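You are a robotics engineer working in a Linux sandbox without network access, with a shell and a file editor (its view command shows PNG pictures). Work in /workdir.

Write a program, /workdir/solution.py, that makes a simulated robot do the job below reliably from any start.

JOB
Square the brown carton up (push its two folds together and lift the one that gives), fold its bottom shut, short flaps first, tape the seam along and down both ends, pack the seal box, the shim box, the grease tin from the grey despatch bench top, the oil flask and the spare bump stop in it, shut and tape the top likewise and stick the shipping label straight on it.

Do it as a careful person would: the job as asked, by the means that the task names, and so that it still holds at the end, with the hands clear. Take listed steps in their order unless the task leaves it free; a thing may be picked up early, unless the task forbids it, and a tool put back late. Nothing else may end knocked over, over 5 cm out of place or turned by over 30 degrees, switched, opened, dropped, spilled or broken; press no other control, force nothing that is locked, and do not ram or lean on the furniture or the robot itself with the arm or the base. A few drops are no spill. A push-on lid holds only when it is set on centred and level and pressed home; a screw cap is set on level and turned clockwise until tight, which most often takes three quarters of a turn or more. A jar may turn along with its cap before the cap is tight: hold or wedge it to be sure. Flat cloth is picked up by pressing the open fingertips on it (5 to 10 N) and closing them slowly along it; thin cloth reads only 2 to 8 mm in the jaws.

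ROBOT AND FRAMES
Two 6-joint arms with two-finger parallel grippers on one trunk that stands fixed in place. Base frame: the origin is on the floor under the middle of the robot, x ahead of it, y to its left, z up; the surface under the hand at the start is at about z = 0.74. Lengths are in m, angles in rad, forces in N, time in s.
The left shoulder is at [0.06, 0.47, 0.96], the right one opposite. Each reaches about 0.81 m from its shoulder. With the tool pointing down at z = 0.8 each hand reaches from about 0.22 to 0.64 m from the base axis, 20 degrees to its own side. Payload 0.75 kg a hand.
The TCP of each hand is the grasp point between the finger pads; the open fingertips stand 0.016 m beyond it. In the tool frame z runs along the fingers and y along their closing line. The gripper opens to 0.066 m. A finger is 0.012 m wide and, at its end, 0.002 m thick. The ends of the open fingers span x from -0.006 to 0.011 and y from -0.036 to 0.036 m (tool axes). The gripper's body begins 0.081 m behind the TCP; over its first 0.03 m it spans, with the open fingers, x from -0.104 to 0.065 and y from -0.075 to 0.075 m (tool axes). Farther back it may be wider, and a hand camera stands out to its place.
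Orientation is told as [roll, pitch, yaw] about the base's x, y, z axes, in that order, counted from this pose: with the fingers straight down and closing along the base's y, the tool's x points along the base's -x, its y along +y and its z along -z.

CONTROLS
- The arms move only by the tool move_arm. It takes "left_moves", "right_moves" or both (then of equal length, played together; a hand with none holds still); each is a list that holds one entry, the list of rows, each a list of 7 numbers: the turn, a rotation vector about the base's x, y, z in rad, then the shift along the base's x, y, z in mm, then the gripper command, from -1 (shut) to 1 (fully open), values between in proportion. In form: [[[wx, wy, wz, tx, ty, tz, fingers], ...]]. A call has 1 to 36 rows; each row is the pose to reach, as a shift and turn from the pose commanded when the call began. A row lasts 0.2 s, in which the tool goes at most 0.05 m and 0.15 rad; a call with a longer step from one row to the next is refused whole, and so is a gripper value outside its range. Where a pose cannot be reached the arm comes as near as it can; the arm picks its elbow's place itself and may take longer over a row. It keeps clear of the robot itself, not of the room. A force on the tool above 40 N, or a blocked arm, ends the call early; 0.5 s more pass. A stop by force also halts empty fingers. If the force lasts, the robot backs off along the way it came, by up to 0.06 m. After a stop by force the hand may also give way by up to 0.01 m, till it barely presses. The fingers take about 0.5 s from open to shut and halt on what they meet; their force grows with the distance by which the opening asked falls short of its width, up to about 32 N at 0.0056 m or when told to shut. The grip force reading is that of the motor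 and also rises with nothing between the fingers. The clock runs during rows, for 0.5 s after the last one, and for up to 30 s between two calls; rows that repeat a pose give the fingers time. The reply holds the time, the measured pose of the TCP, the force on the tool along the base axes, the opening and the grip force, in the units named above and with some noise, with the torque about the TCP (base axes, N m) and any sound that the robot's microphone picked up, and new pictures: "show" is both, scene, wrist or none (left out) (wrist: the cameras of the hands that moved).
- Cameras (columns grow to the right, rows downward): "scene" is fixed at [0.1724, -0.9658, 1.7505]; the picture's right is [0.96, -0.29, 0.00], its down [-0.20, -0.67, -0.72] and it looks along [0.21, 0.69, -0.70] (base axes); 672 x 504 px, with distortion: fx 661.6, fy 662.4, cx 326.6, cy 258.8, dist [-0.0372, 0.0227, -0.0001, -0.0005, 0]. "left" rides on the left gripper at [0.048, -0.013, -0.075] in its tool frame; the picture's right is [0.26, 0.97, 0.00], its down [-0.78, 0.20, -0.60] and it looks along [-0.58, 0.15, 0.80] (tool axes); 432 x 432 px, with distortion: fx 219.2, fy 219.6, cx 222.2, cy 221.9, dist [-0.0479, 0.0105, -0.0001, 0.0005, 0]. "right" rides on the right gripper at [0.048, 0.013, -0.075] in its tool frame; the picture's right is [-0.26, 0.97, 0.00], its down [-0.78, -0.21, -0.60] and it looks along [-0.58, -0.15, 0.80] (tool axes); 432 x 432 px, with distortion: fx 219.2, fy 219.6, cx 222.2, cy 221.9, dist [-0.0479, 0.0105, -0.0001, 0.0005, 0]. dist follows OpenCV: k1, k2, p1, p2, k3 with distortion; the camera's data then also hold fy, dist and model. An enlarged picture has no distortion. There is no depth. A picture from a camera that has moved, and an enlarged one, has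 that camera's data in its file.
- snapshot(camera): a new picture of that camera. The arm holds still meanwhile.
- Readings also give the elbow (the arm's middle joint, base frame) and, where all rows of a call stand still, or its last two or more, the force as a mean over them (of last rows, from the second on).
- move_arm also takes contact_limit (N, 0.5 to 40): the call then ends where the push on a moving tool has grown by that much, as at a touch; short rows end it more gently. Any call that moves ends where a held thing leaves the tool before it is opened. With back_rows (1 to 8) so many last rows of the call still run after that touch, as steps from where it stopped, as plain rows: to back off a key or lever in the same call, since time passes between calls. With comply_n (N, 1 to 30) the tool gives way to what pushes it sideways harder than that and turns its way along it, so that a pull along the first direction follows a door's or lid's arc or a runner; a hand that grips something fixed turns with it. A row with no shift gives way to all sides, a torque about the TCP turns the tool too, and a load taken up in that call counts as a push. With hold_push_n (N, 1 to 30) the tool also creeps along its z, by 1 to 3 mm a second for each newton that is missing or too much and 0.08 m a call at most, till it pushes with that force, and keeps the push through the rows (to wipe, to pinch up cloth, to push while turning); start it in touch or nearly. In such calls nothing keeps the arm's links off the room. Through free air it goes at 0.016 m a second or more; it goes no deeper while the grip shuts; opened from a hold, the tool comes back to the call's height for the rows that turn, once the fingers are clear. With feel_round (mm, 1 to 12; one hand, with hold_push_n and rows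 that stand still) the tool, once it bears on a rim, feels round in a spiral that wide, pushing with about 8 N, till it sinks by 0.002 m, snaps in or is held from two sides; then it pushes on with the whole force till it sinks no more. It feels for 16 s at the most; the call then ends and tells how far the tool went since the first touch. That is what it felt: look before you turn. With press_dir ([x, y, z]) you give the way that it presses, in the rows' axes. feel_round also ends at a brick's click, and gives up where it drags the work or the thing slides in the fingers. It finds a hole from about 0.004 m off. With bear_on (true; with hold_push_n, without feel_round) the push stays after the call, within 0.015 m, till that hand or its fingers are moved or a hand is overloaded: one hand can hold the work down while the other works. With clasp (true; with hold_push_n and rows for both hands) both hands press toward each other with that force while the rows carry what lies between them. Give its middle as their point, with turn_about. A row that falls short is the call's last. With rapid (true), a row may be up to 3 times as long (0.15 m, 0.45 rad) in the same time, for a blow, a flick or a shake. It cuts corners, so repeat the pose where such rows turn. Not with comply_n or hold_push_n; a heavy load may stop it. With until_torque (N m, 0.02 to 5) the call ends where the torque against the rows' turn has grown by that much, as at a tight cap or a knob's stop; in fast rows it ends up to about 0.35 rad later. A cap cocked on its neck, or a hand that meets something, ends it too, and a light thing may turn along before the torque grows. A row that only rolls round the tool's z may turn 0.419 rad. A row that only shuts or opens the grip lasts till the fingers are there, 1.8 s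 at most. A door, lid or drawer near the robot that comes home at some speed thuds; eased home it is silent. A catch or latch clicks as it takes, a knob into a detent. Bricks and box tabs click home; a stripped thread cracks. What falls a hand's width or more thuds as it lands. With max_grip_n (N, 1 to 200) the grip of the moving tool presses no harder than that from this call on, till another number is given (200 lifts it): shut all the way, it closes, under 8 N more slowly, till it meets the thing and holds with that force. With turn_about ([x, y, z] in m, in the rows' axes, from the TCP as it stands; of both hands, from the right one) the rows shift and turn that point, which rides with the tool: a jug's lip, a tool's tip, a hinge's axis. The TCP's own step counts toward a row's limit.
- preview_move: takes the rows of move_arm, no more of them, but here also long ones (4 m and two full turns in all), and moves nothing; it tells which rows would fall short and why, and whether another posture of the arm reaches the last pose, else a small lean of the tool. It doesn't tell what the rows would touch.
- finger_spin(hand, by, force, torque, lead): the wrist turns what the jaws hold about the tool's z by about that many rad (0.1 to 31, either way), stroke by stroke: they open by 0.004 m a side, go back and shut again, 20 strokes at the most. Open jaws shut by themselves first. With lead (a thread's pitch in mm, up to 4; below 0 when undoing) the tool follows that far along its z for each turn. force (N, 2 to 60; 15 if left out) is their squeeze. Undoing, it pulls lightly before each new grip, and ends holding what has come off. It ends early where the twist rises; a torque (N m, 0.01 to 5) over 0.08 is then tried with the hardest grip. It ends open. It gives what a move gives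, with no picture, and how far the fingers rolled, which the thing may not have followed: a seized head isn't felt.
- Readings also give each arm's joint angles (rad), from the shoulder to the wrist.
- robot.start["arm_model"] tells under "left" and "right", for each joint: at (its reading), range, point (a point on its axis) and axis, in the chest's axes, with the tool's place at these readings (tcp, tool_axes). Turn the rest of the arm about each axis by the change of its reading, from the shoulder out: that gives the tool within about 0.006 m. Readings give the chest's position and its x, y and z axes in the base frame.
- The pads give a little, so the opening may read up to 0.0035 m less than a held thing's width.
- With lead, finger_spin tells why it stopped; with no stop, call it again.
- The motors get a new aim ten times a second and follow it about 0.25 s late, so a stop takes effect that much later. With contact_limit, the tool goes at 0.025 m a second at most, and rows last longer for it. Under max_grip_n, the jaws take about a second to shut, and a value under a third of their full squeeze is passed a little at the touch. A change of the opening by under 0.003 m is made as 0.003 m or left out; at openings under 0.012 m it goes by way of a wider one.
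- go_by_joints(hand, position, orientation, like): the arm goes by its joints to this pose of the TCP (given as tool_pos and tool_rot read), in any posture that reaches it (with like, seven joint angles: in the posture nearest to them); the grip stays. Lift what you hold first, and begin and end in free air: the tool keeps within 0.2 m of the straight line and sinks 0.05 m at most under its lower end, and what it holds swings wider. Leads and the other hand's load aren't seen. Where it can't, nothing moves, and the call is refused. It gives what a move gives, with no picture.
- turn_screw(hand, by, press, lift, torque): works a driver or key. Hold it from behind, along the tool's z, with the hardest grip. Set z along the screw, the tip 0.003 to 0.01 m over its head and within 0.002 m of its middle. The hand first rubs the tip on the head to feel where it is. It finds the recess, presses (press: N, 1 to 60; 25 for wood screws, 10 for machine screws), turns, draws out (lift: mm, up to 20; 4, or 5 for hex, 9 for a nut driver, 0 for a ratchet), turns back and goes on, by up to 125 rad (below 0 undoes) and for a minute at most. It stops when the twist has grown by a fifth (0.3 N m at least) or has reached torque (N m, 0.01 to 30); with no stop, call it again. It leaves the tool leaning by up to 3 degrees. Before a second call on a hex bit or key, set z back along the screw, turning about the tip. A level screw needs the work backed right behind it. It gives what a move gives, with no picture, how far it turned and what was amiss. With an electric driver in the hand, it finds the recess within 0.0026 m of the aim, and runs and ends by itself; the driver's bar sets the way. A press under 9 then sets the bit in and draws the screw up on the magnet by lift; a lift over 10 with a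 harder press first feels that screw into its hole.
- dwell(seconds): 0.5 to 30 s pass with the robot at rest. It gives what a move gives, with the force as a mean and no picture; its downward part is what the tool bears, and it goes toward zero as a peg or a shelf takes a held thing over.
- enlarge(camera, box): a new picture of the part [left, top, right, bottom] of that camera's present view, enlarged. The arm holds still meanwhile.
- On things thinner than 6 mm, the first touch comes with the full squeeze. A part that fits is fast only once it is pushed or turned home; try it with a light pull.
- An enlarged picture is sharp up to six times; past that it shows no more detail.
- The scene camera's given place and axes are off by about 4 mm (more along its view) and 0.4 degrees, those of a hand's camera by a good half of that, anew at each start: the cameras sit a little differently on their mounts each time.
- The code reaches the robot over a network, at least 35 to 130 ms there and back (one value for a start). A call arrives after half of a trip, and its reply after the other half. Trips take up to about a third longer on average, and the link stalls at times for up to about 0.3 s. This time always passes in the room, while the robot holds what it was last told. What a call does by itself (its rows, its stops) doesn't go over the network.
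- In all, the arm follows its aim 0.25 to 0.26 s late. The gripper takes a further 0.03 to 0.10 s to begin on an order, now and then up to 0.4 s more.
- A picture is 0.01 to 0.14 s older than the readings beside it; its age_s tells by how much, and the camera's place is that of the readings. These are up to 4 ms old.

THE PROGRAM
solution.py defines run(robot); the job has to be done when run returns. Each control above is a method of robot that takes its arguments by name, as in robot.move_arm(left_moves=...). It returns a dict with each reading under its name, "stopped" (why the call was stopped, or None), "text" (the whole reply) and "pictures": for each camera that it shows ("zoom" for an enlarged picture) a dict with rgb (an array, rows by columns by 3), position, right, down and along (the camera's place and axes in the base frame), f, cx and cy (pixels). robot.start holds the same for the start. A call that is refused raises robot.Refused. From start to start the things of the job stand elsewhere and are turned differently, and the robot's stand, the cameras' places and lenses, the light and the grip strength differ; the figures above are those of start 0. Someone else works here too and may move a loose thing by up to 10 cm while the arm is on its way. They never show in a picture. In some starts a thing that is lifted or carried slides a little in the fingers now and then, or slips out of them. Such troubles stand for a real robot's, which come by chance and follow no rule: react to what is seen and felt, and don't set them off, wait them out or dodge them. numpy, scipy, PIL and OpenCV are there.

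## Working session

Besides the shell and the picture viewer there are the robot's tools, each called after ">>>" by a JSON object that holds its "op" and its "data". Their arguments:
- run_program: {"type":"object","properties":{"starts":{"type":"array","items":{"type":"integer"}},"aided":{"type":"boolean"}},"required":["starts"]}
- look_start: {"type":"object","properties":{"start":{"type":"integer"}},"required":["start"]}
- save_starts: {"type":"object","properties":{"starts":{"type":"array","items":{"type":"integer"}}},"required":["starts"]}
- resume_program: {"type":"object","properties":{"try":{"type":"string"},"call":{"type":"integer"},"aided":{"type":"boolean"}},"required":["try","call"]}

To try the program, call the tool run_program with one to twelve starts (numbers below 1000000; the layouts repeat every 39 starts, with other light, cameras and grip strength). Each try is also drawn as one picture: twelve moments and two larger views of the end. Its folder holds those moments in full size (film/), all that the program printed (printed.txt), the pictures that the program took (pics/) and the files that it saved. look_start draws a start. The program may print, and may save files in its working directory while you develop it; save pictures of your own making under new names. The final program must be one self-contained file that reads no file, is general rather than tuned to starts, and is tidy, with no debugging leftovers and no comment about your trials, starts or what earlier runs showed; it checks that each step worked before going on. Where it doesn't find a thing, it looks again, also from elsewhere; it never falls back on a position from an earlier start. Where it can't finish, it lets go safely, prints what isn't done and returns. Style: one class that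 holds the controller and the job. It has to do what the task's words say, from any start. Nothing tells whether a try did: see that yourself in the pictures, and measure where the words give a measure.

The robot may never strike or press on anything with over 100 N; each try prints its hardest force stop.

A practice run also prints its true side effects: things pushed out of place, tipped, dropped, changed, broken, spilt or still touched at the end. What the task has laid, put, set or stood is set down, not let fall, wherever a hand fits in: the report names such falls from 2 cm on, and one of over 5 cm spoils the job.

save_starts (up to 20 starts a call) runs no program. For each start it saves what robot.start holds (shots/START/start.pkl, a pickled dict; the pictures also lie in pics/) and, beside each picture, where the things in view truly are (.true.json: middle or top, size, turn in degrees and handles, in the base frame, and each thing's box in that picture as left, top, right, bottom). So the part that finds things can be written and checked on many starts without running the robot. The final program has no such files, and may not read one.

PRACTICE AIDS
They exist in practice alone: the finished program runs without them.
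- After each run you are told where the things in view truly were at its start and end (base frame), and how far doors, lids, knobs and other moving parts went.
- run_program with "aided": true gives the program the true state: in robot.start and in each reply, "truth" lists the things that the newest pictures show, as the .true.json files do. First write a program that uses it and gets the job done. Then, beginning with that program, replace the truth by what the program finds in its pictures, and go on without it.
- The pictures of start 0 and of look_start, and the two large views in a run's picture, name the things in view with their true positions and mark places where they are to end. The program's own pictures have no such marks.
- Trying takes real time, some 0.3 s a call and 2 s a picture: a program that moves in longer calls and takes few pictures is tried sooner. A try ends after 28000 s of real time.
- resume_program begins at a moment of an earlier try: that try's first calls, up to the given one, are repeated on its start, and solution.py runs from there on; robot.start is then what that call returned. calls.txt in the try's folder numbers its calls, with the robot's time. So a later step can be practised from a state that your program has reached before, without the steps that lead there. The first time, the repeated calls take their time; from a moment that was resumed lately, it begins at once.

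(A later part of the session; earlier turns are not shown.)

>>> {"op": "run_program", "data": {"starts": [50,53,54,55,57,58,59,61,62,63]}}

```text
start 50: the program ran to its end; ended at 1168 s after 651 calls; force stops 0; side effects: none; picture: runs/158_start50/film.png
truly, at the start (base frame, m): brown carton middle [0.329, -0.11, 0.742], turned -73.0 degrees; seal box middle [0.349, 0.233, 0.756], turned 14.0 degrees; brown carton inside top [0.286, -0.123, 0.828], turned -73.0 degrees; shim box middle [0.327, 0.091, 0.751], turned 7.0 degrees; grease tin middle [0.532, 0.031, 0.753], turned 9.0 degrees; oil flask middle [0.302, 0.334, 0.755], turned 1.0 degrees; spare bump stop middle [0.528, 0.33, 0.76], turned -61.0 degrees; shipping label middle [0.51, 0.211, 0.815], turned -84.0 degrees; label feeder middle [0.536, 0.214, 0.777], turned -84.0 degrees; brown carton left wall middle [0.319, -0.076, 0.749], turned to 2.0 degrees (shut 90.0, open 0.0); brown carton left bottom flap middle [0.233, -0.102, 0.749], turned to 0.0 degrees (shut 90.0, open 0.0); brown carton front bottom flap middle [0.239, -0.137, 0.742], turned to 0.0 degrees (shut 90.0, open 0.0); brown carton left top flap middle [0.405, -0.05, 0.749], turned to 0.0 degrees (shut 90.0, open 0.0); brown carton front top flap middle [0.419, -0.083, 0.742], turned to 0.0 degrees (shut 90.0, open 0.0); brown carton back wall middle [0.378, -0.273, 0.752], turned to 178.0 degrees (shut 90.0, open 0.0); brown carton back bottom flap middle [0.288, -0.3, 0.752], turned to 0.0 degrees (shut 90.0, open 0.0)
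truly, at the end (base frame, m): brown carton middle [0.388, -0.021, 0.792], turned -29.0 degrees; shipping label middle [0.361, -0.06, 0.845], turned -120.0 degrees; red tape gun middle [0.434, -0.453, 0.769], turned 9.0 degrees; brown carton left top flap middle [0.28, -0.059, 0.839], turned to 90.0 degrees (shut 90.0, open 0.0); brown carton front top flap middle [0.367, -0.058, 0.843], turned to 90.2 degrees (shut 90.0, open 0.0); brown carton left wall middle [0.242, -0.039, 0.792], turned to 87.9 degrees (shut 90.0, open 0.0); label feeder middle [0.536, 0.214, 0.777], turned -84.0 degrees; brown carton back wall middle [0.309, -0.176, 0.792], turned to 92.1 degrees (shut 90.0, open 0.0); brown carton back top flap middle [0.33, -0.138, 0.843], turned to 90.2 degrees (shut 90.0, open 0.0)
truly, parts that move: brown carton left wall turns from 90 (shut) to 0 (open) degrees: 2 at the start, 2 to 135 on the way, 87.9 at the end; brown carton left bottom flap turns from 90 (shut) to 0 (open) degrees: 0 at the start, 0 to 146 on the way, 89.7 at the end; brown carton front bottom flap turns from 90 (shut) to 0 (open) degrees: 0 at the start, 0 to 90.3 on the way, 90 at the end; brown carton left top flap turns from 90 (shut) to 0 (open) degrees: 0 at the start, 0 to 145.3 on the way, 90 at the end; brown carton front top flap turns from 90 (shut) to 0 (open) degrees: 0 at the start, -23 to 90.3 on the way, 90.2 at the end; brown carton back wall turns from 90 (shut) to 0 (open) degrees: 178 at the start, 45 to 178 on the way, 92.1 at the end; brown carton back bottom flap turns from 90 (shut) to 0 (open) degrees: 0 at the start, 0 to 90.4 on the way, 90.1 at the end; brown carton back top flap turns from 90 (shut) to 0 (open) degrees: 0 at the start, -17.9 to 90.3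 on the way, 90.2 at the end
The carton is packed, taped and labelled.

start 53: the program ran to its end; ended at 1294 s after 724 calls; force stops 1, the hardest at 40 N; side effects: none; picture: runs/158_start53/film.png
truly, at the start (base frame, m): brown carton middle [0.365, -0.228, 0.742], turned -84.0 degrees; seal box middle [0.461, 0.249, 0.756], turned -98.0 degrees; brown carton inside top [0.321, -0.233, 0.828], turned -84.0 degrees; shim box middle [0.321, 0.007, 0.751], turned -147.0 degrees; grease tin middle [0.483, -0.008, 0.753], turned 140.0 degrees; oil flask middle [0.265, 0.114, 0.755], turned 102.0 degrees; spare bump stop middle [0.329, 0.257, 0.76], turned 13.0 degrees; shipping label middle [0.568, 0.084, 0.815], turned -90.0 degrees; brown carton left wall middle [0.361, -0.193, 0.749], turned to 2.0 degrees (shut 90.0, open 0.0); brown carton left bottom flap middle [0.272, -0.203, 0.749], turned to 0.0 degrees (shut 90.0, open 0.0); brown carton front bottom flap middle [0.272, -0.239, 0.742], turned to 0.0 degrees (shut 90.0, open 0.0); brown carton left top flap middle [0.451, -0.184, 0.749], turned to 0.0 degrees (shut 90.0, open 0.0); label feeder middle [0.594, 0.084, 0.777], turned -90.0 degrees; brown carton front top flap middle [0.458, -0.218, 0.742], turned to 0.0 degrees (shut 90.0, open 0.0); brown carton back wall middle [0.384, -0.397, 0.752], turned to 178.0 degrees (shut 90.0, open 0.0); brown carton back bottom flap middle [0.291, -0.408, 0.752], turned to 0.0 degrees (shut 90.0, open 0.0)
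truly, at the end (base frame, m): brown carton middle [0.402, -0.048, 0.792], turned -26.0 degrees; shipping label middle [0.381, -0.091, 0.845], turned -116.0 degrees; brown carton back wall middle [0.331, -0.207, 0.792], turned to 91.9 degrees (shut 90.0, open 0.0); brown carton back top flap middle [0.35, -0.168, 0.843], turned to 90.2 degrees (shut 90.0, open 0.0); red tape gun middle [0.489, -0.573, 0.769], turned 9.0 degrees; brown carton left top flap middle [0.296, -0.092, 0.839], turned to 90.0 degrees (shut 90.0, open 0.0); brown carton front top flap middle [0.383, -0.087, 0.843], turned to 90.3 degrees (shut 90.0, open 0.0); brown carton left wall middle [0.256, -0.075, 0.792], turned to 88.1 degrees (shut 90.0, open 0.0); brown carton right top flap middle [0.436, -0.163, 0.839], turned to 90.0 degrees (shut 90.0, open 0.0)
truly, parts that move: brown carton left wall turns from 90 (shut) to 0 (open) degrees: 2 at the start, 2 to 135 on the way, 88.1 at the end; brown carton left bottom flap turns from 90 (shut) to 0 (open) degrees: 0 at the start, 0 to 146.3 on the way, 89.7 at the end; brown carton front bottom flap turns from 90 (shut) to 0 (open) degrees: 0 at the start, 0 to 90.3 on the way, 90 at the end; brown carton left top flap turns from 90 (shut) to 0 (open) degrees: 0 at the start, 0 to 146 on the way, 90 at the end; brown carton front top flap turns from 90 (shut) to 0 (open) degrees: 0 at the start, -22.7 to 90.3 on the way, 90.3 at the end; brown carton back wall turns from 90 (shut) to 0 (open) degrees: 178 at the start, 45 to 178 on the way, 91.9 at the end; brown carton back bottom flap turns from 90 (shut) to 0 (open) degrees: 0 at the start, 0 to 90.4 on the way, 90 at the end; brown carton right wall turns from 90 (shut) to 0 (open)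 degrees: 2 at the start, 2 to 135 on the way, 88.1 at the end
At 253 s: a move was stopped (stopped in row 3 (left hand): the force on the tool passed its limit at 40 N (the readings are from after the stop); the commanded pose is now the measured one).
The carton is packed, taped and labelled.

start 54: the program ran to its end; ended at 1198 s after 657 calls; force stops 0; side effects: none; picture: runs/158_start54/film.png
truly, at the start (base frame, m): brown carton middle [0.358, -0.016, 0.742], turned -106.0 degrees; seal box middle [0.238, 0.206, 0.756], turned -68.0 degrees; brown carton inside top [0.315, -0.004, 0.828], turned -106.0 degrees; shim box middle [0.34, 0.285, 0.751], turned 41.0 degrees; grease tin middle [0.322, 0.177, 0.753], turned -102.0 degrees; oil flask middle [0.507, 0.387, 0.755], turned 125.0 degrees; spare bump stop middle [0.48, 0.127, 0.76], turned 177.0 degrees; shipping label middle [0.562, 0.248, 0.815], turned -102.0 degrees; brown carton front bottom flap middle [0.268, 0.009, 0.742], turned to 0.0 degrees (shut 90.0, open 0.0); brown carton left bottom flap middle [0.281, 0.042, 0.749], turned to 0.0 degrees (shut 90.0, open 0.0); brown carton left wall middle [0.368, 0.018, 0.749], turned to 2.0 degrees (shut 90.0, open 0.0); brown carton back bottom flap middle [0.222, -0.154, 0.752], turned to 0.0 degrees (shut 90.0, open 0.0); brown carton back wall middle [0.312, -0.179, 0.752], turned to 178.0 degrees (shut 90.0, open 0.0); brown carton left top flap middle [0.454, -0.006, 0.749], turned to 0.0 degrees (shut 90.0, open 0.0); brown carton front top flap middle [0.448, -0.041, 0.742], turned to 0.0 degrees (shut 90.0, open 0.0); brown carton back top flap middle [0.403, -0.205, 0.752], turned to 0.0 degrees (shut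 90.0, open 0.0)
truly, at the end (base frame, m): brown carton middle [0.401, -0.023, 0.792], turned -35.0 degrees; shipping label middle [0.371, -0.062, 0.845], turned -126.0 degrees; brown carton left top flap middle [0.29, -0.049, 0.839], turned to 90.0 degrees (shut 90.0, open 0.0); brown carton left wall middle [0.254, -0.025, 0.792], turned to 87.9 degrees (shut 90.0, open 0.0); brown carton front top flap middle [0.376, -0.059, 0.843], turned to 90.3 degrees (shut 90.0, open 0.0); red tape gun middle [0.52, -0.455, 0.769], turned -4.0 degrees; brown carton back wall middle [0.306, -0.168, 0.792], turned to 92.1 degrees (shut 90.0, open 0.0); brown carton back top flap middle [0.331, -0.133, 0.843], turned to 90.2 degrees (shut 90.0, open 0.0); brown carton right top flap middle [0.417, -0.143, 0.839], turned to 90.0 degrees (shut 90.0, open 0.0); label feeder middle [0.587, 0.243, 0.777], turned -102.0 degrees
truly, parts that move: brown carton front bottom flap turns from 90 (shut) to 0 (open) degrees: 0 at the start, 0 to 90.3 on the way, 90 at the end; brown carton left bottom flap turns from 90 (shut) to 0 (open) degrees: 0 at the start, 0 to 146.2 on the way, 89.7 at the end; brown carton left wall turns from 90 (shut) to 0 (open) degrees: 2 at the start, 2 to 135 on the way, 87.9 at the end; brown carton back bottom flap turns from 90 (shut) to 0 (open) degrees: 0 at the start, 0 to 90.4 on the way, 90.1 at the end; brown carton back wall turns from 90 (shut) to 0 (open) degrees: 178 at the start, 45 to 178 on the way, 92.1 at the end; brown carton left top flap turns from 90 (shut) to 0 (open) degrees: 0 at the start, 0 to 145.7 on the way, 90 at the end; brown carton front top flap turns from 90 (shut) to 0 (open) degrees: 0 at the start, -24.6 to 90.3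 on the way, 90.3 at the end; brown carton back top flap turns from 90 (shut) to 0 (open) degrees: 0 at the start, -17 to 90.3 on the way, 90.2 at the end
The carton is packed, taped and labelled.

start 55: the program ran to its end; ended at 1335 s after 730 calls; force stops 0; side effects: none; picture: runs/158_start55/film.png
truly, at the start (base frame, m): brown carton middle [0.288, -0.232, 0.742], turned -72.0 degrees; seal box middle [0.352, 0.091, 0.756], turned -3.0 degrees; brown carton inside top [0.246, -0.246, 0.828], turned -72.0 degrees; shim box middle [0.313, -0.037, 0.751], turned -149.0 degrees; grease tin middle [0.611, -0.049, 0.753], turned -105.0 degrees; oil flask middle [0.247, 0.07, 0.755], turned -86.0 degrees; spare bump stop middle [0.441, 0.016, 0.76], turned -19.0 degrees; shipping label middle [0.556, 0.074, 0.815], turned -74.0 degrees; brown carton back wall middle [0.341, -0.393, 0.752], turned to 178.0 degrees (shut 90.0, open 0.0); brown carton back top flap middle [0.43, -0.364, 0.752], turned to 0.0 degrees (shut 90.0, open 0.0); brown carton left wall middle [0.277, -0.198, 0.749], turned to 2.0 degrees (shut 90.0, open 0.0); brown carton front top flap middle [0.377, -0.202, 0.742], turned to 0.0 degrees (shut 90.0, open 0.0); brown carton back bottom flap middle [0.252, -0.422, 0.752], turned to 0.0 degrees (shut 90.0, open 0.0); brown carton left top flap middle [0.363, -0.17, 0.749], turned to 0.0 degrees (shut 90.0, open 0.0); brown carton front bottom flap middle [0.199, -0.261, 0.742], turned to 0.0 degrees (shut 90.0, open 0.0); brown carton left bottom flap middle [0.192, -0.226, 0.749], turned to 0.0 degrees (shut 90.0, open 0.0)
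truly, at the end (base frame, m): brown carton middle [0.415, -0.093, 0.792], turned -37.0 degrees; shipping label middle [0.387, -0.128, 0.845], turned -127.0 degrees; brown carton back top flap middle [0.342, -0.201, 0.843], turned to 90.2 degrees (shut 90.0, open 0.0); brown carton back wall middle [0.316, -0.236, 0.792], turned to 92.0 degrees (shut 90.0, open 0.0); brown carton right top flap middle [0.428, -0.213, 0.839], turned to 90.0 degrees (shut 90.0, open 0.0); red tape gun middle [0.426, -0.694, 0.769], turned 24.0 degrees; brown carton right wall middle [0.463, -0.238, 0.792], turned to 88.0 degrees (shut 90.0, open 0.0); brown carton left top flap middle [0.303, -0.117, 0.839], turned to 90.0 degrees (shut 90.0, open 0.0); brown carton left wall middle [0.268, -0.092, 0.792], turned to 88.0 degrees (shut 90.0, open 0.0); brown carton front top flap middle [0.389, -0.128, 0.843], turned to 90.3 degrees (shut 90.0, open 0.0)
truly, parts that move: brown carton back wall turns from 90 (shut) to 0 (open) degrees: 178 at the start, 45 to 178 on the way, 92 at the end; brown carton back top flap turns from 90 (shut) to 0 (open) degrees: 0 at the start, -18.8 to 90.3 on the way, 90.2 at the end; brown carton left wall turns from 90 (shut) to 0 (open) degrees: 2 at the start, 2 to 135 on the way, 88 at the end; brown carton front top flap turns from 90 (shut) to 0 (open) degrees: 0 at the start, -24.6 to 90.3 on the way, 90.3 at the end; brown carton back bottom flap turns from 90 (shut) to 0 (open) degrees: 0 at the start, 0 to 90.4 on the way, 90.1 at the end; brown carton left top flap turns from 90 (shut) to 0 (open) degrees: 0 at the start, 0 to 145.4 on the way, 90 at the end; brown carton front bottom flap turns from 90 (shut) to 0 (open) degrees: 0 at the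 start, 0 to 90.3 on the way, 90 at the end; brown carton left bottom flap turns from 90 (shut) to 0 (open) degrees: 0 at the start, 0 to 145 on the way, 89.7 at the end
The carton is packed, taped and labelled.

start 57: the program ran to its end; ended at 1275 s after 674 calls; force stops 0; side effects: none; picture: runs/158_start57/film.png
truly, at the start (base frame, m): brown carton middle [0.37, -0.165, 0.742], turned -90.0 degrees; seal box middle [0.381, -0.009, 0.756], turned 175.0 degrees; brown carton inside top [0.325, -0.165, 0.828], turned -90.0 degrees; shim box middle [0.235, 0.013, 0.751], turned -103.0 degrees; grease tin middle [0.449, 0.203, 0.753], turned -159.0 degrees; oil flask middle [0.34, 0.143, 0.755], turned -93.0 degrees; spare bump stop middle [0.528, -0.022, 0.76], turned -80.0 degrees; shipping label middle [0.525, 0.095, 0.815], turned -90.0 degrees; brown carton left wall middle [0.37, -0.13, 0.749], turned to 2.0 degrees (shut 90.0, open 0.0); brown carton left top flap middle [0.46, -0.13, 0.749], turned to 0.0 degrees (shut 90.0, open 0.0); brown carton left bottom flap middle [0.28, -0.13, 0.749], turned to 0.0 degrees (shut 90.0, open 0.0); brown carton front top flap middle [0.464, -0.165, 0.742], turned to 0.0 degrees (shut 90.0, open 0.0); brown carton front bottom flap middle [0.276, -0.165, 0.742], turned to 0.0 degrees (shut 90.0, open 0.0); label feeder middle [0.551, 0.095, 0.777], turned -90.0 degrees; brown carton back wall middle [0.37, -0.335, 0.752], turned to 178.0 degrees (shut 90.0, open 0.0); brown carton back top flap middle [0.464, -0.335, 0.752], turned to 0.0 degrees (shut 90.0, open 0.0)
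truly, at the end (base frame, m): brown carton middle [0.405, -0.044, 0.792], turned -28.0 degrees; shipping label middle [0.382, -0.083, 0.845], turned -118.0 degrees; red tape gun middle [0.412, -0.606, 0.769], turned 3.0 degrees; brown carton back wall middle [0.327, -0.2, 0.792], turned to 92.1 degrees (shut 90.0, open 0.0); brown carton back top flap middle [0.348, -0.162, 0.843], turned to 90.2 degrees (shut 90.0, open 0.0); brown carton left top flap middle [0.297, -0.083, 0.839], turned to 90.0 degrees (shut 90.0, open 0.0); brown carton left wall middle [0.259, -0.064, 0.792], turned to 87.9 degrees (shut 90.0, open 0.0); brown carton front top flap middle [0.384, -0.082, 0.843], turned to 90.3 degrees (shut 90.0, open 0.0); label feeder middle [0.551, 0.095, 0.777], turned -90.0 degrees
truly, parts that move: brown carton left wall turns from 90 (shut) to 0 (open) degrees: 2 at the start, 2 to 135 on the way, 87.9 at the end; brown carton left top flap turns from 90 (shut) to 0 (open) degrees: 0 at the start, 0 to 145.9 on the way, 90 at the end; brown carton left bottom flap turns from 90 (shut) to 0 (open) degrees: 0 at the start, 0 to 146.2 on the way, 89.7 at the end; brown carton front top flap turns from 90 (shut) to 0 (open) degrees: 0 at the start, -23.8 to 90.3 on the way, 90.3 at the end; brown carton front bottom flap turns from 90 (shut) to 0 (open) degrees: 0 at the start, 0 to 90.3 on the way, 90 at the end; brown carton back wall turns from 90 (shut) to 0 (open) degrees: 178 at the start, 45 to 178 on the way, 92.1 at the end; brown carton back top flap turns from 90 (shut) to 0 (open) degrees: 0 at the start, -18.1 to 90.3 on the way, 90.2 at the end; brown carton right wall turns from 90 (shut) to 0 (open) degrees: 2 at the start, 2 to 135 on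 the way, 87.9 at the end
The carton is packed, taped and labelled.

start 58: the program ran to its end; ended at 1248 s after 665 calls; force stops 0; side effects: none; picture: runs/158_start58/film.png
truly, at the start (base frame, m): brown carton middle [0.42, -0.104, 0.742], turned -68.0 degrees; seal box middle [0.361, 0.291, 0.756], turned 171.0 degrees; brown carton inside top [0.379, -0.121, 0.828], turned -68.0 degrees; shim box middle [0.357, 0.138, 0.751], turned 8.0 degrees; grease tin middle [0.242, 0.093, 0.753], turned -25.0 degrees; oil flask middle [0.496, 0.192, 0.755], turned 61.0 degrees; spare bump stop middle [0.583, 0.022, 0.76], turned -135.0 degrees; shipping label middle [0.607, 0.144, 0.815], turned -100.0 degrees; brown carton back bottom flap middle [0.398, -0.297, 0.752], turned to 0.0 degrees (shut 90.0, open 0.0); brown carton front bottom flap middle [0.333, -0.14, 0.742], turned to 0.0 degrees (shut 90.0, open 0.0); brown carton left bottom flap middle [0.324, -0.106, 0.749], turned to 0.0 degrees (shut 90.0, open 0.0); brown carton back wall middle [0.485, -0.262, 0.752], turned to 178.0 degrees (shut 90.0, open 0.0); brown carton left wall middle [0.407, -0.072, 0.749], turned to 2.0 degrees (shut 90.0, open 0.0); brown carton back top flap middle [0.571, -0.226, 0.752], turned to 0.0 degrees (shut 90.0, open 0.0); brown carton front top flap middle [0.507, -0.069, 0.742], turned to 0.0 degrees (shut 90.0, open 0.0); brown carton left top flap middle [0.49, -0.038, 0.749], turned to 0.0 degrees (shut 90.0, open 0.0)
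truly, at the end (base frame, m): brown carton middle [0.415, -0.037, 0.792], turned -35.0 degrees; shipping label middle [0.383, -0.077, 0.845], turned -126.0 degrees; red tape gun middle [0.466, -0.528, 0.769], turned 16.0 degrees; brown carton left top flap middle [0.304, -0.063, 0.839], turned to 90.0 degrees (shut 90.0, open 0.0); brown carton left wall middle [0.268, -0.039, 0.792], turned to 88.1 degrees (shut 90.0, open 0.0); brown carton front top flap middle [0.39, -0.072, 0.843], turned to 90.2 degrees (shut 90.0, open 0.0); brown carton back wall middle [0.32, -0.182, 0.792], turned to 91.9 degrees (shut 90.0, open 0.0); brown carton back top flap middle [0.345, -0.147, 0.843], turned to 90.2 degrees (shut 90.0, open 0.0); brown carton right top flap middle [0.431, -0.156, 0.839], turned to 90.0 degrees (shut 90.0, open 0.0)
truly, parts that move: brown carton back bottom flap turns from 90 (shut) to 0 (open) degrees: 0 at the start, 0 to 90.3 on the way, 90.1 at the end; brown carton front bottom flap turns from 90 (shut) to 0 (open) degrees: 0 at the start, 0 to 90.3 on the way, 90 at the end; brown carton left bottom flap turns from 90 (shut) to 0 (open) degrees: 0 at the start, 0 to 146.5 on the way, 89.7 at the end; brown carton back wall turns from 90 (shut) to 0 (open) degrees: 178 at the start, 45 to 178 on the way, 91.9 at the end; brown carton left wall turns from 90 (shut) to 0 (open) degrees: 2 at the start, 2 to 135 on the way, 88.1 at the end; brown carton back top flap turns from 90 (shut) to 0 (open) degrees: 0 at the start, -18.9 to 90.3 on the way, 90.2 at the end; brown carton front top flap turns from 90 (shut) to 0 (open) degrees: 0 at the start, -24.4 to 90.3 on the way, 90.2 at the end; brown carton left top flap turns from 90 (shut)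 to 0 (open) degrees: 0 at the start, -0.1 to 146.1 on the way, 90 at the end
The carton is packed, taped and labelled.

start 59: the program ran to its end; ended at 1256 s after 702 calls; force stops 0; side effects: none; picture: runs/158_start59/film.png
truly, at the start (base frame, m): brown carton middle [0.377, -0.222, 0.742], turned -64.0 degrees; seal box middle [0.338, 0.088, 0.756], turned 18.0 degrees; brown carton inside top [0.337, -0.241, 0.828], turned -64.0 degrees; shim box middle [0.452, 0.0, 0.751], turned -49.0 degrees; grease tin middle [0.331, -0.032, 0.753], turned 94.0 degrees; oil flask middle [0.483, 0.173, 0.755], turned -77.0 degrees; spare bump stop middle [0.553, -0.145, 0.76], turned 10.0 degrees; shipping label middle [0.603, 0.061, 0.815], turned -99.0 degrees; brown carton back wall middle [0.45, -0.375, 0.752], turned to 178.0 degrees (shut 90.0, open 0.0); brown carton back bottom flap middle [0.365, -0.416, 0.752], turned to 0.0 degrees (shut 90.0, open 0.0); brown carton right wall middle [0.465, -0.407, 0.745], turned to 2.0 degrees (shut 90.0, open 0.0); brown carton back top flap middle [0.535, -0.335, 0.752], turned to 0.0 degrees (shut 90.0, open 0.0); brown carton right bottom flap middle [0.384, -0.446, 0.745], turned to -0.0 degrees (shut 90.0, open 0.0); brown carton left wall middle [0.362, -0.191, 0.749], turned to 2.0 degrees (shut 90.0, open 0.0); brown carton front bottom flap middle [0.292, -0.263, 0.742], turned to 0.0 degrees (shut 90.0, open 0.0); brown carton front top flap middle [0.461, -0.182, 0.742], turned to 0.0 degrees (shut 90.0, open 0.0)
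truly, at the end (base frame, m): brown carton middle [0.402, -0.023, 0.792], turned -29.0 degrees; shipping label middle [0.378, -0.063, 0.845], turned -119.0 degrees; brown carton left top flap middle [0.294, -0.061, 0.839], turned to 90.0 degrees (shut 90.0, open 0.0); brown carton left wall middle [0.256, -0.041, 0.792], turned to 88.0 degrees (shut 90.0, open 0.0); brown carton front top flap middle [0.381, -0.061, 0.843], turned to 90.3 degrees (shut 90.0, open 0.0); brown carton back wall middle [0.323, -0.178, 0.792], turned to 92.0 degrees (shut 90.0, open 0.0); brown carton back top flap middle [0.344, -0.14, 0.843], turned to 90.2 degrees (shut 90.0, open 0.0)
truly, parts that move: brown carton back wall turns from 90 (shut) to 0 (open) degrees: 178 at the start, 45 to 178 on the way, 92 at the end; brown carton back bottom flap turns from 90 (shut) to 0 (open) degrees: 0 at the start, 0 to 90.4 on the way, 90.1 at the end; brown carton right wall turns from 90 (shut) to 0 (open) degrees: 2 at the start, 2 to 135 on the way, 88 at the end; brown carton back top flap turns from 90 (shut) to 0 (open) degrees: 0 at the start, -18.2 to 90.3 on the way, 90.2 at the end; brown carton right bottom flap turns from 90 (shut) to 0 (open) degrees: -0 at the start, -0 to 155.8 on the way, 89.7 at the end; brown carton left wall turns from 90 (shut) to 0 (open) degrees: 2 at the start, 2 to 135 on the way, 88 at the end; brown carton front bottom flap turns from 90 (shut) to 0 (open) degrees: 0 at the start, 0 to 90.3 on the way, 90.1 at the end; brown carton front top flap turns from 90 (shut) to 0 (open) degrees: 0 at the start, -23.9 to 90.3 on the way, 90.3 at the end
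The carton is packed, taped and labelled.

start 61: the program ran to its end; ended at 1302 s after 738 calls; force stops 0; side effects: none; picture: runs/158_start61/film.png
truly, at the start (base frame, m): brown carton middle [0.433, -0.148, 0.742], turned -77.0 degrees; seal box middle [0.294, 0.257, 0.756], turned 105.0 degrees; brown carton inside top [0.389, -0.158, 0.828], turned -77.0 degrees; shim box middle [0.262, 0.017, 0.751], turned 24.0 degrees; grease tin middle [0.274, 0.134, 0.753], turned 85.0 degrees; oil flask middle [0.434, 0.193, 0.755], turned 131.0 degrees; spare bump stop middle [0.354, 0.09, 0.76], turned -171.0 degrees; shipping label middle [0.565, 0.152, 0.815], turned -106.0 degrees; brown carton left bottom flap middle [0.337, -0.134, 0.749], turned to 0.0 degrees (shut 90.0, open 0.0); brown carton front bottom flap middle [0.341, -0.169, 0.742], turned to 0.0 degrees (shut 90.0, open 0.0); brown carton left wall middle [0.425, -0.114, 0.749], turned to 2.0 degrees (shut 90.0, open 0.0); label feeder middle [0.59, 0.145, 0.777], turned -106.0 degrees; brown carton left top flap middle [0.512, -0.094, 0.749], turned to 0.0 degrees (shut 90.0, open 0.0); brown carton back bottom flap middle [0.379, -0.335, 0.752], turned to 0.0 degrees (shut 90.0, open 0.0); brown carton front top flap middle [0.524, -0.127, 0.742], turned to 0.0 degrees (shut 90.0, open 0.0); brown carton back wall middle [0.471, -0.314, 0.752], turned to 178.0 degrees (shut 90.0, open 0.0)
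truly, at the end (base frame, m): brown carton middle [0.414, -0.03, 0.792], turned -37.0 degrees; shipping label middle [0.384, -0.068, 0.845], turned -127.0 degrees; red tape gun middle [0.389, -0.577, 0.769], turned -2.0 degrees; brown carton left top flap middle [0.302, -0.053, 0.839], turned to 90.0 degrees (shut 90.0, open 0.0); brown carton left wall middle [0.267, -0.029, 0.792], turned to 88.0 degrees (shut 90.0, open 0.0); brown carton front top flap middle [0.388, -0.065, 0.843], turned to 90.3 degrees (shut 90.0, open 0.0); brown carton back wall middle [0.315, -0.173, 0.792], turned to 92.0 degrees (shut 90.0, open 0.0); brown carton back top flap middle [0.341, -0.138, 0.843], turned to 90.2 degrees (shut 90.0, open 0.0); brown carton right top flap middle [0.427, -0.149, 0.839], turned to 90.0 degrees (shut 90.0, open 0.0); label feeder middle [0.59, 0.145, 0.777], turned -106.0 degrees
truly, parts that move: brown carton left bottom flap turns from 90 (shut) to 0 (open) degrees: 0 at the start, 0 to 146.5 on the way, 89.7 at the end; brown carton front bottom flap turns from 90 (shut) to 0 (open) degrees: 0 at the start, -0.1 to 90.3 on the way, 90.1 at the end; brown carton left wall turns from 90 (shut) to 0 (open) degrees: 2 at the start, 2 to 135 on the way, 88 at the end; brown carton left top flap turns from 90 (shut) to 0 (open) degrees: 0 at the start, 0 to 146.2 on the way, 90 at the end; brown carton back bottom flap turns from 90 (shut) to 0 (open) degrees: 0 at the start, 0 to 90.3 on the way, 90.1 at the end; brown carton front top flap turns from 90 (shut) to 0 (open) degrees: 0 at the start, -25 to 90.3 on the way, 90.3 at the end; brown carton back wall turns from 90 (shut) to 0 (open) degrees: 178 at the start, 45 to 178 on the way, 92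 at the end; brown carton right bottom flap turns from 90 (shut) to 0 (open) degrees: -0 at the start, -0.1 to 157.2 on the way, 89.7 at the end
At 688 s: a move was stopped (stopped in row 5 (left hand): the held thing left the tool; the commanded pose is now the measured one).
At 727 s: a move was stopped (stopped in row 5 (left hand): the held thing left the tool; the commanded pose is now the measured one).
The carton is packed, taped and labelled.

start 62: the program ran to its end; ended at 1303 s after 698 calls; force stops 0; side effects: none; picture: runs/158_start62/film.png
truly, at the start (base frame, m): brown carton middle [0.392, -0.134, 0.742], turned -65.0 degrees; seal box middle [0.46, 0.166, 0.756], turned -45.0 degrees; brown carton inside top [0.351, -0.153, 0.828], turned -65.0 degrees; shim box middle [0.255, 0.022, 0.751], turned -98.0 degrees; grease tin middle [0.327, 0.058, 0.753], turned -24.0 degrees; oil flask middle [0.358, 0.245, 0.755], turned 58.0 degrees; spare bump stop middle [0.486, 0.066, 0.76], turned -79.0 degrees; shipping label middle [0.626, 0.084, 0.815], turned -66.0 degrees; brown carton back bottom flap middle [0.377, -0.328, 0.752], turned to 0.0 degrees (shut 90.0, open 0.0); brown carton back wall middle [0.463, -0.289, 0.752], turned to 178.0 degrees (shut 90.0, open 0.0); brown carton right bottom flap middle [0.395, -0.358, 0.745], turned to -0.0 degrees (shut 90.0, open 0.0); brown carton right wall middle [0.477, -0.321, 0.745], turned to 2.0 degrees (shut 90.0, open 0.0); brown carton front bottom flap middle [0.307, -0.173, 0.742], turned to 0.0 degrees (shut 90.0, open 0.0); brown carton left bottom flap middle [0.296, -0.14, 0.749], turned to 0.0 degrees (shut 90.0, open 0.0); brown carton left wall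 middle [0.378, -0.102, 0.749], turned to 2.0 degrees (shut 90.0, open 0.0); brown carton back top flap middle [0.548, -0.25, 0.752], turned to 0.0 degrees (shut 90.0, open 0.0)
truly, at the end (base frame, m): brown carton middle [0.407, -0.04, 0.792], turned -29.0 degrees; shipping label middle [0.385, -0.08, 0.845], turned -116.0 degrees; red tape gun middle [0.469, -0.549, 0.769], turned 2.0 degrees; brown carton left top flap middle [0.299, -0.078, 0.839], turned to 90.0 degrees (shut 90.0, open 0.0); brown carton back wall middle [0.328, -0.195, 0.792], turned to 92.0 degrees (shut 90.0, open 0.0); brown carton back top flap middle [0.349, -0.157, 0.843], turned to 90.2 degrees (shut 90.0, open 0.0); brown carton left wall middle [0.261, -0.059, 0.792], turned to 88.0 degrees (shut 90.0, open 0.0); brown carton front top flap middle [0.386, -0.078, 0.843], turned to 90.3 degrees (shut 90.0, open 0.0); brown carton right top flap middle [0.436, -0.157, 0.839], turned to 90.0 degrees (shut 90.0, open 0.0)
truly, parts that move: brown carton back bottom flap turns from 90 (shut) to 0 (open) degrees: 0 at the start, 0 to 90.4 on the way, 90.1 at the end; brown carton back wall turns from 90 (shut) to 0 (open) degrees: 178 at the start, 45 to 178 on the way, 92 at the end; brown carton right bottom flap turns from 90 (shut) to 0 (open) degrees: -0 at the start, -0.1 to 155.2 on the way, 89.7 at the end; brown carton right wall turns from 90 (shut) to 0 (open) degrees: 2 at the start, 2 to 135 on the way, 88 at the end; brown carton front bottom flap turns from 90 (shut) to 0 (open) degrees: 0 at the start, 0 to 90.3 on the way, 90.1 at the end; brown carton left bottom flap turns from 90 (shut) to 0 (open) degrees: 0 at the start, 0 to 146.9 on the way, 89.7 at the end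; brown carton left wall turns from 90 (shut) to 0 (open) degrees: 2 at the start, 2 to 135 on the way, 88 at the end; brown carton back top flap turns from 90 (shut) to 0 (open) degrees: 0 at the start, -19.5 to 90.3 on the way, 90.2 at the end
The carton is packed, taped and labelled.

start 63: the program ran to its end; ended at 1217 s after 669 calls; force stops 0; side effects: none; picture: runs/158_start63/film.png
truly, at the start (base frame, m): seal box middle [0.429, 0.048, 0.756], turned -77.0 degrees; brown carton inside top [0.392, -0.157, 0.828], turned -73.0 degrees; shim box middle [0.392, 0.155, 0.751], turned -109.0 degrees; grease tin middle [0.345, 0.3, 0.753], turned 77.0 degrees; oil flask middle [0.533, 0.21, 0.755], turned -154.0 degrees; spare bump stop middle [0.649, 0.26, 0.76], turned 3.0 degrees; shipping label middle [0.69, 0.153, 0.815], turned -92.0 degrees; brown carton left bottom flap middle [0.338, -0.137, 0.749], turned to 0.0 degrees (shut 90.0, open 0.0); brown carton front bottom flap middle [0.345, -0.171, 0.742], turned to 0.0 degrees (shut 90.0, open 0.0); brown carton left wall middle [0.425, -0.111, 0.749], turned to 2.0 degrees (shut 90.0, open 0.0); brown carton left top flap middle [0.511, -0.085, 0.749], turned to 0.0 degrees (shut 90.0, open 0.0); brown carton back bottom flap middle [0.393, -0.334, 0.752], turned to 0.0 degrees (shut 90.0, open 0.0); brown carton front top flap middle [0.525, -0.118, 0.742], turned to 0.0 degrees (shut 90.0, open 0.0); brown carton back wall middle [0.483, -0.307, 0.752], turned to 178.0 degrees (shut 90.0, open 0.0); brown carton right bottom flap middle [0.407, -0.367, 0.745], turned to -0.0 degrees (shut 90.0, open 0.0)
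truly, at the end (base frame, m): brown carton middle [0.415, 0.001, 0.792], turned -36.0 degrees; shipping label middle [0.383, -0.037, 0.845], turned -125.0 degrees; brown carton left top flap middle [0.304, -0.024, 0.839], turned to 90.0 degrees (shut 90.0, open 0.0); brown carton left wall middle [0.268, 0.001, 0.792], turned to 88.0 degrees (shut 90.0, open 0.0); brown carton front top flap middle [0.39, -0.034, 0.843], turned to 90.3 degrees (shut 90.0, open 0.0); brown carton back top flap middle [0.343, -0.108, 0.843], turned to 90.2 degrees (shut 90.0, open 0.0); brown carton back wall middle [0.318, -0.143, 0.792], turned to 92.0 degrees (shut 90.0, open 0.0); brown carton front bottom flap middle [0.39, -0.034, 0.742], turned to 90.0 degrees (shut 90.0, open 0.0)
truly, parts that move: brown carton left bottom flap turns from 90 (shut) to 0 (open) degrees: 0 at the start, 0 to 145.2 on the way, 89.7 at the end; brown carton front bottom flap turns from 90 (shut) to 0 (open) degrees: 0 at the start, 0 to 90.3 on the way, 90 at the end; brown carton left wall turns from 90 (shut) to 0 (open) degrees: 2 at the start, 2 to 135 on the way, 88 at the end; brown carton left top flap turns from 90 (shut) to 0 (open) degrees: 0 at the start, 0 to 146.1 on the way, 90 at the end; brown carton back bottom flap turns from 90 (shut) to 0 (open) degrees: 0 at the start, 0 to 90.3 on the way, 90 at the end; brown carton front top flap turns from 90 (shut) to 0 (open) degrees: 0 at the start, -22.7 to 90.3 on the way, 90.3 at the end; brown carton back wall turns from 90 (shut) to 0 (open) degrees: 178 at the start, 45 to 178 on the way, 92 at the end; brown carton right bottom flap turns from 90 (shut) to 0 (open) degrees: -0 at the start, -0 to 160.1 on the way, 89.7 at the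 end
The carton is packed, taped and labelled.
```

```bash
cd /workdir; cmp final.py solution.py && echo same; cp -r src tmp/src_158; cp final.py tmp/final_158.py; cat tmp/vf.py; python3 tmp/vf.py 158_start50 158_start53 158_start54 158_start55 && cp tmp/m1.png tmp/v1.png; python3 tmp/vf.py 158_start57 158_start58 158_start59 && cp tmp/m1.png tmp/v2.png; python3 tmp/vf.py 158_start61 158_start62 158_start63 && cp tmp/m1.png tmp/v3.png
```

```text
same
"""vf.py RUN... : bottom tape (2 views), contents, top tape (2 views), label"""
import sys,glob,os,re,cv2,numpy as np
rows=[]; S=250
for run in sys.argv[1:]:
    F=sorted((int(os.path.basename(f).split('_')[0]),os.path.basename(f).split('_')[1][0],f) for f in glob.glob(f'/workdir/runs/{run}/pics/*.png') if re.fullmatch(r'\d+_(left|right|scene)\.png',os.path.basename(f)))
    w=''.join(c for _,c,_ in F)
    T=[m.start()+3 for m in re.finditer('(?=lrsrls)',w)]
    pick=[]
    if T:
        top=T[-1]; items=[m.start()+1 for m in re.finditer('(?=lls)',w[:top])]
        items=[i for i in items if w[i+2:i+5]=='lrs'][-1:]
        bot=[t for t in T if items and t<items[0]][-1:]
        pick=[*(bot and [bot[0],bot[0]+1] or [0,0]),*(items or [0]),top,top+1,len(w)-3]
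    I=[]
    for i in pick:
        im=cv2.imread(F[i][2])[0:310,61:371]; im=cv2.resize(im,(S,S),interpolation=cv2.INTER_AREA); cv2.putText(im,f'{run[9:]}:{F[i][0]}',(4,16),0,.5,(0,255,255),1); I.append(im)
    if I: rows.append(np.hstack(I))
cv2.imwrite('/workdir/tmp/m1.png',np.vstack(rows))
```

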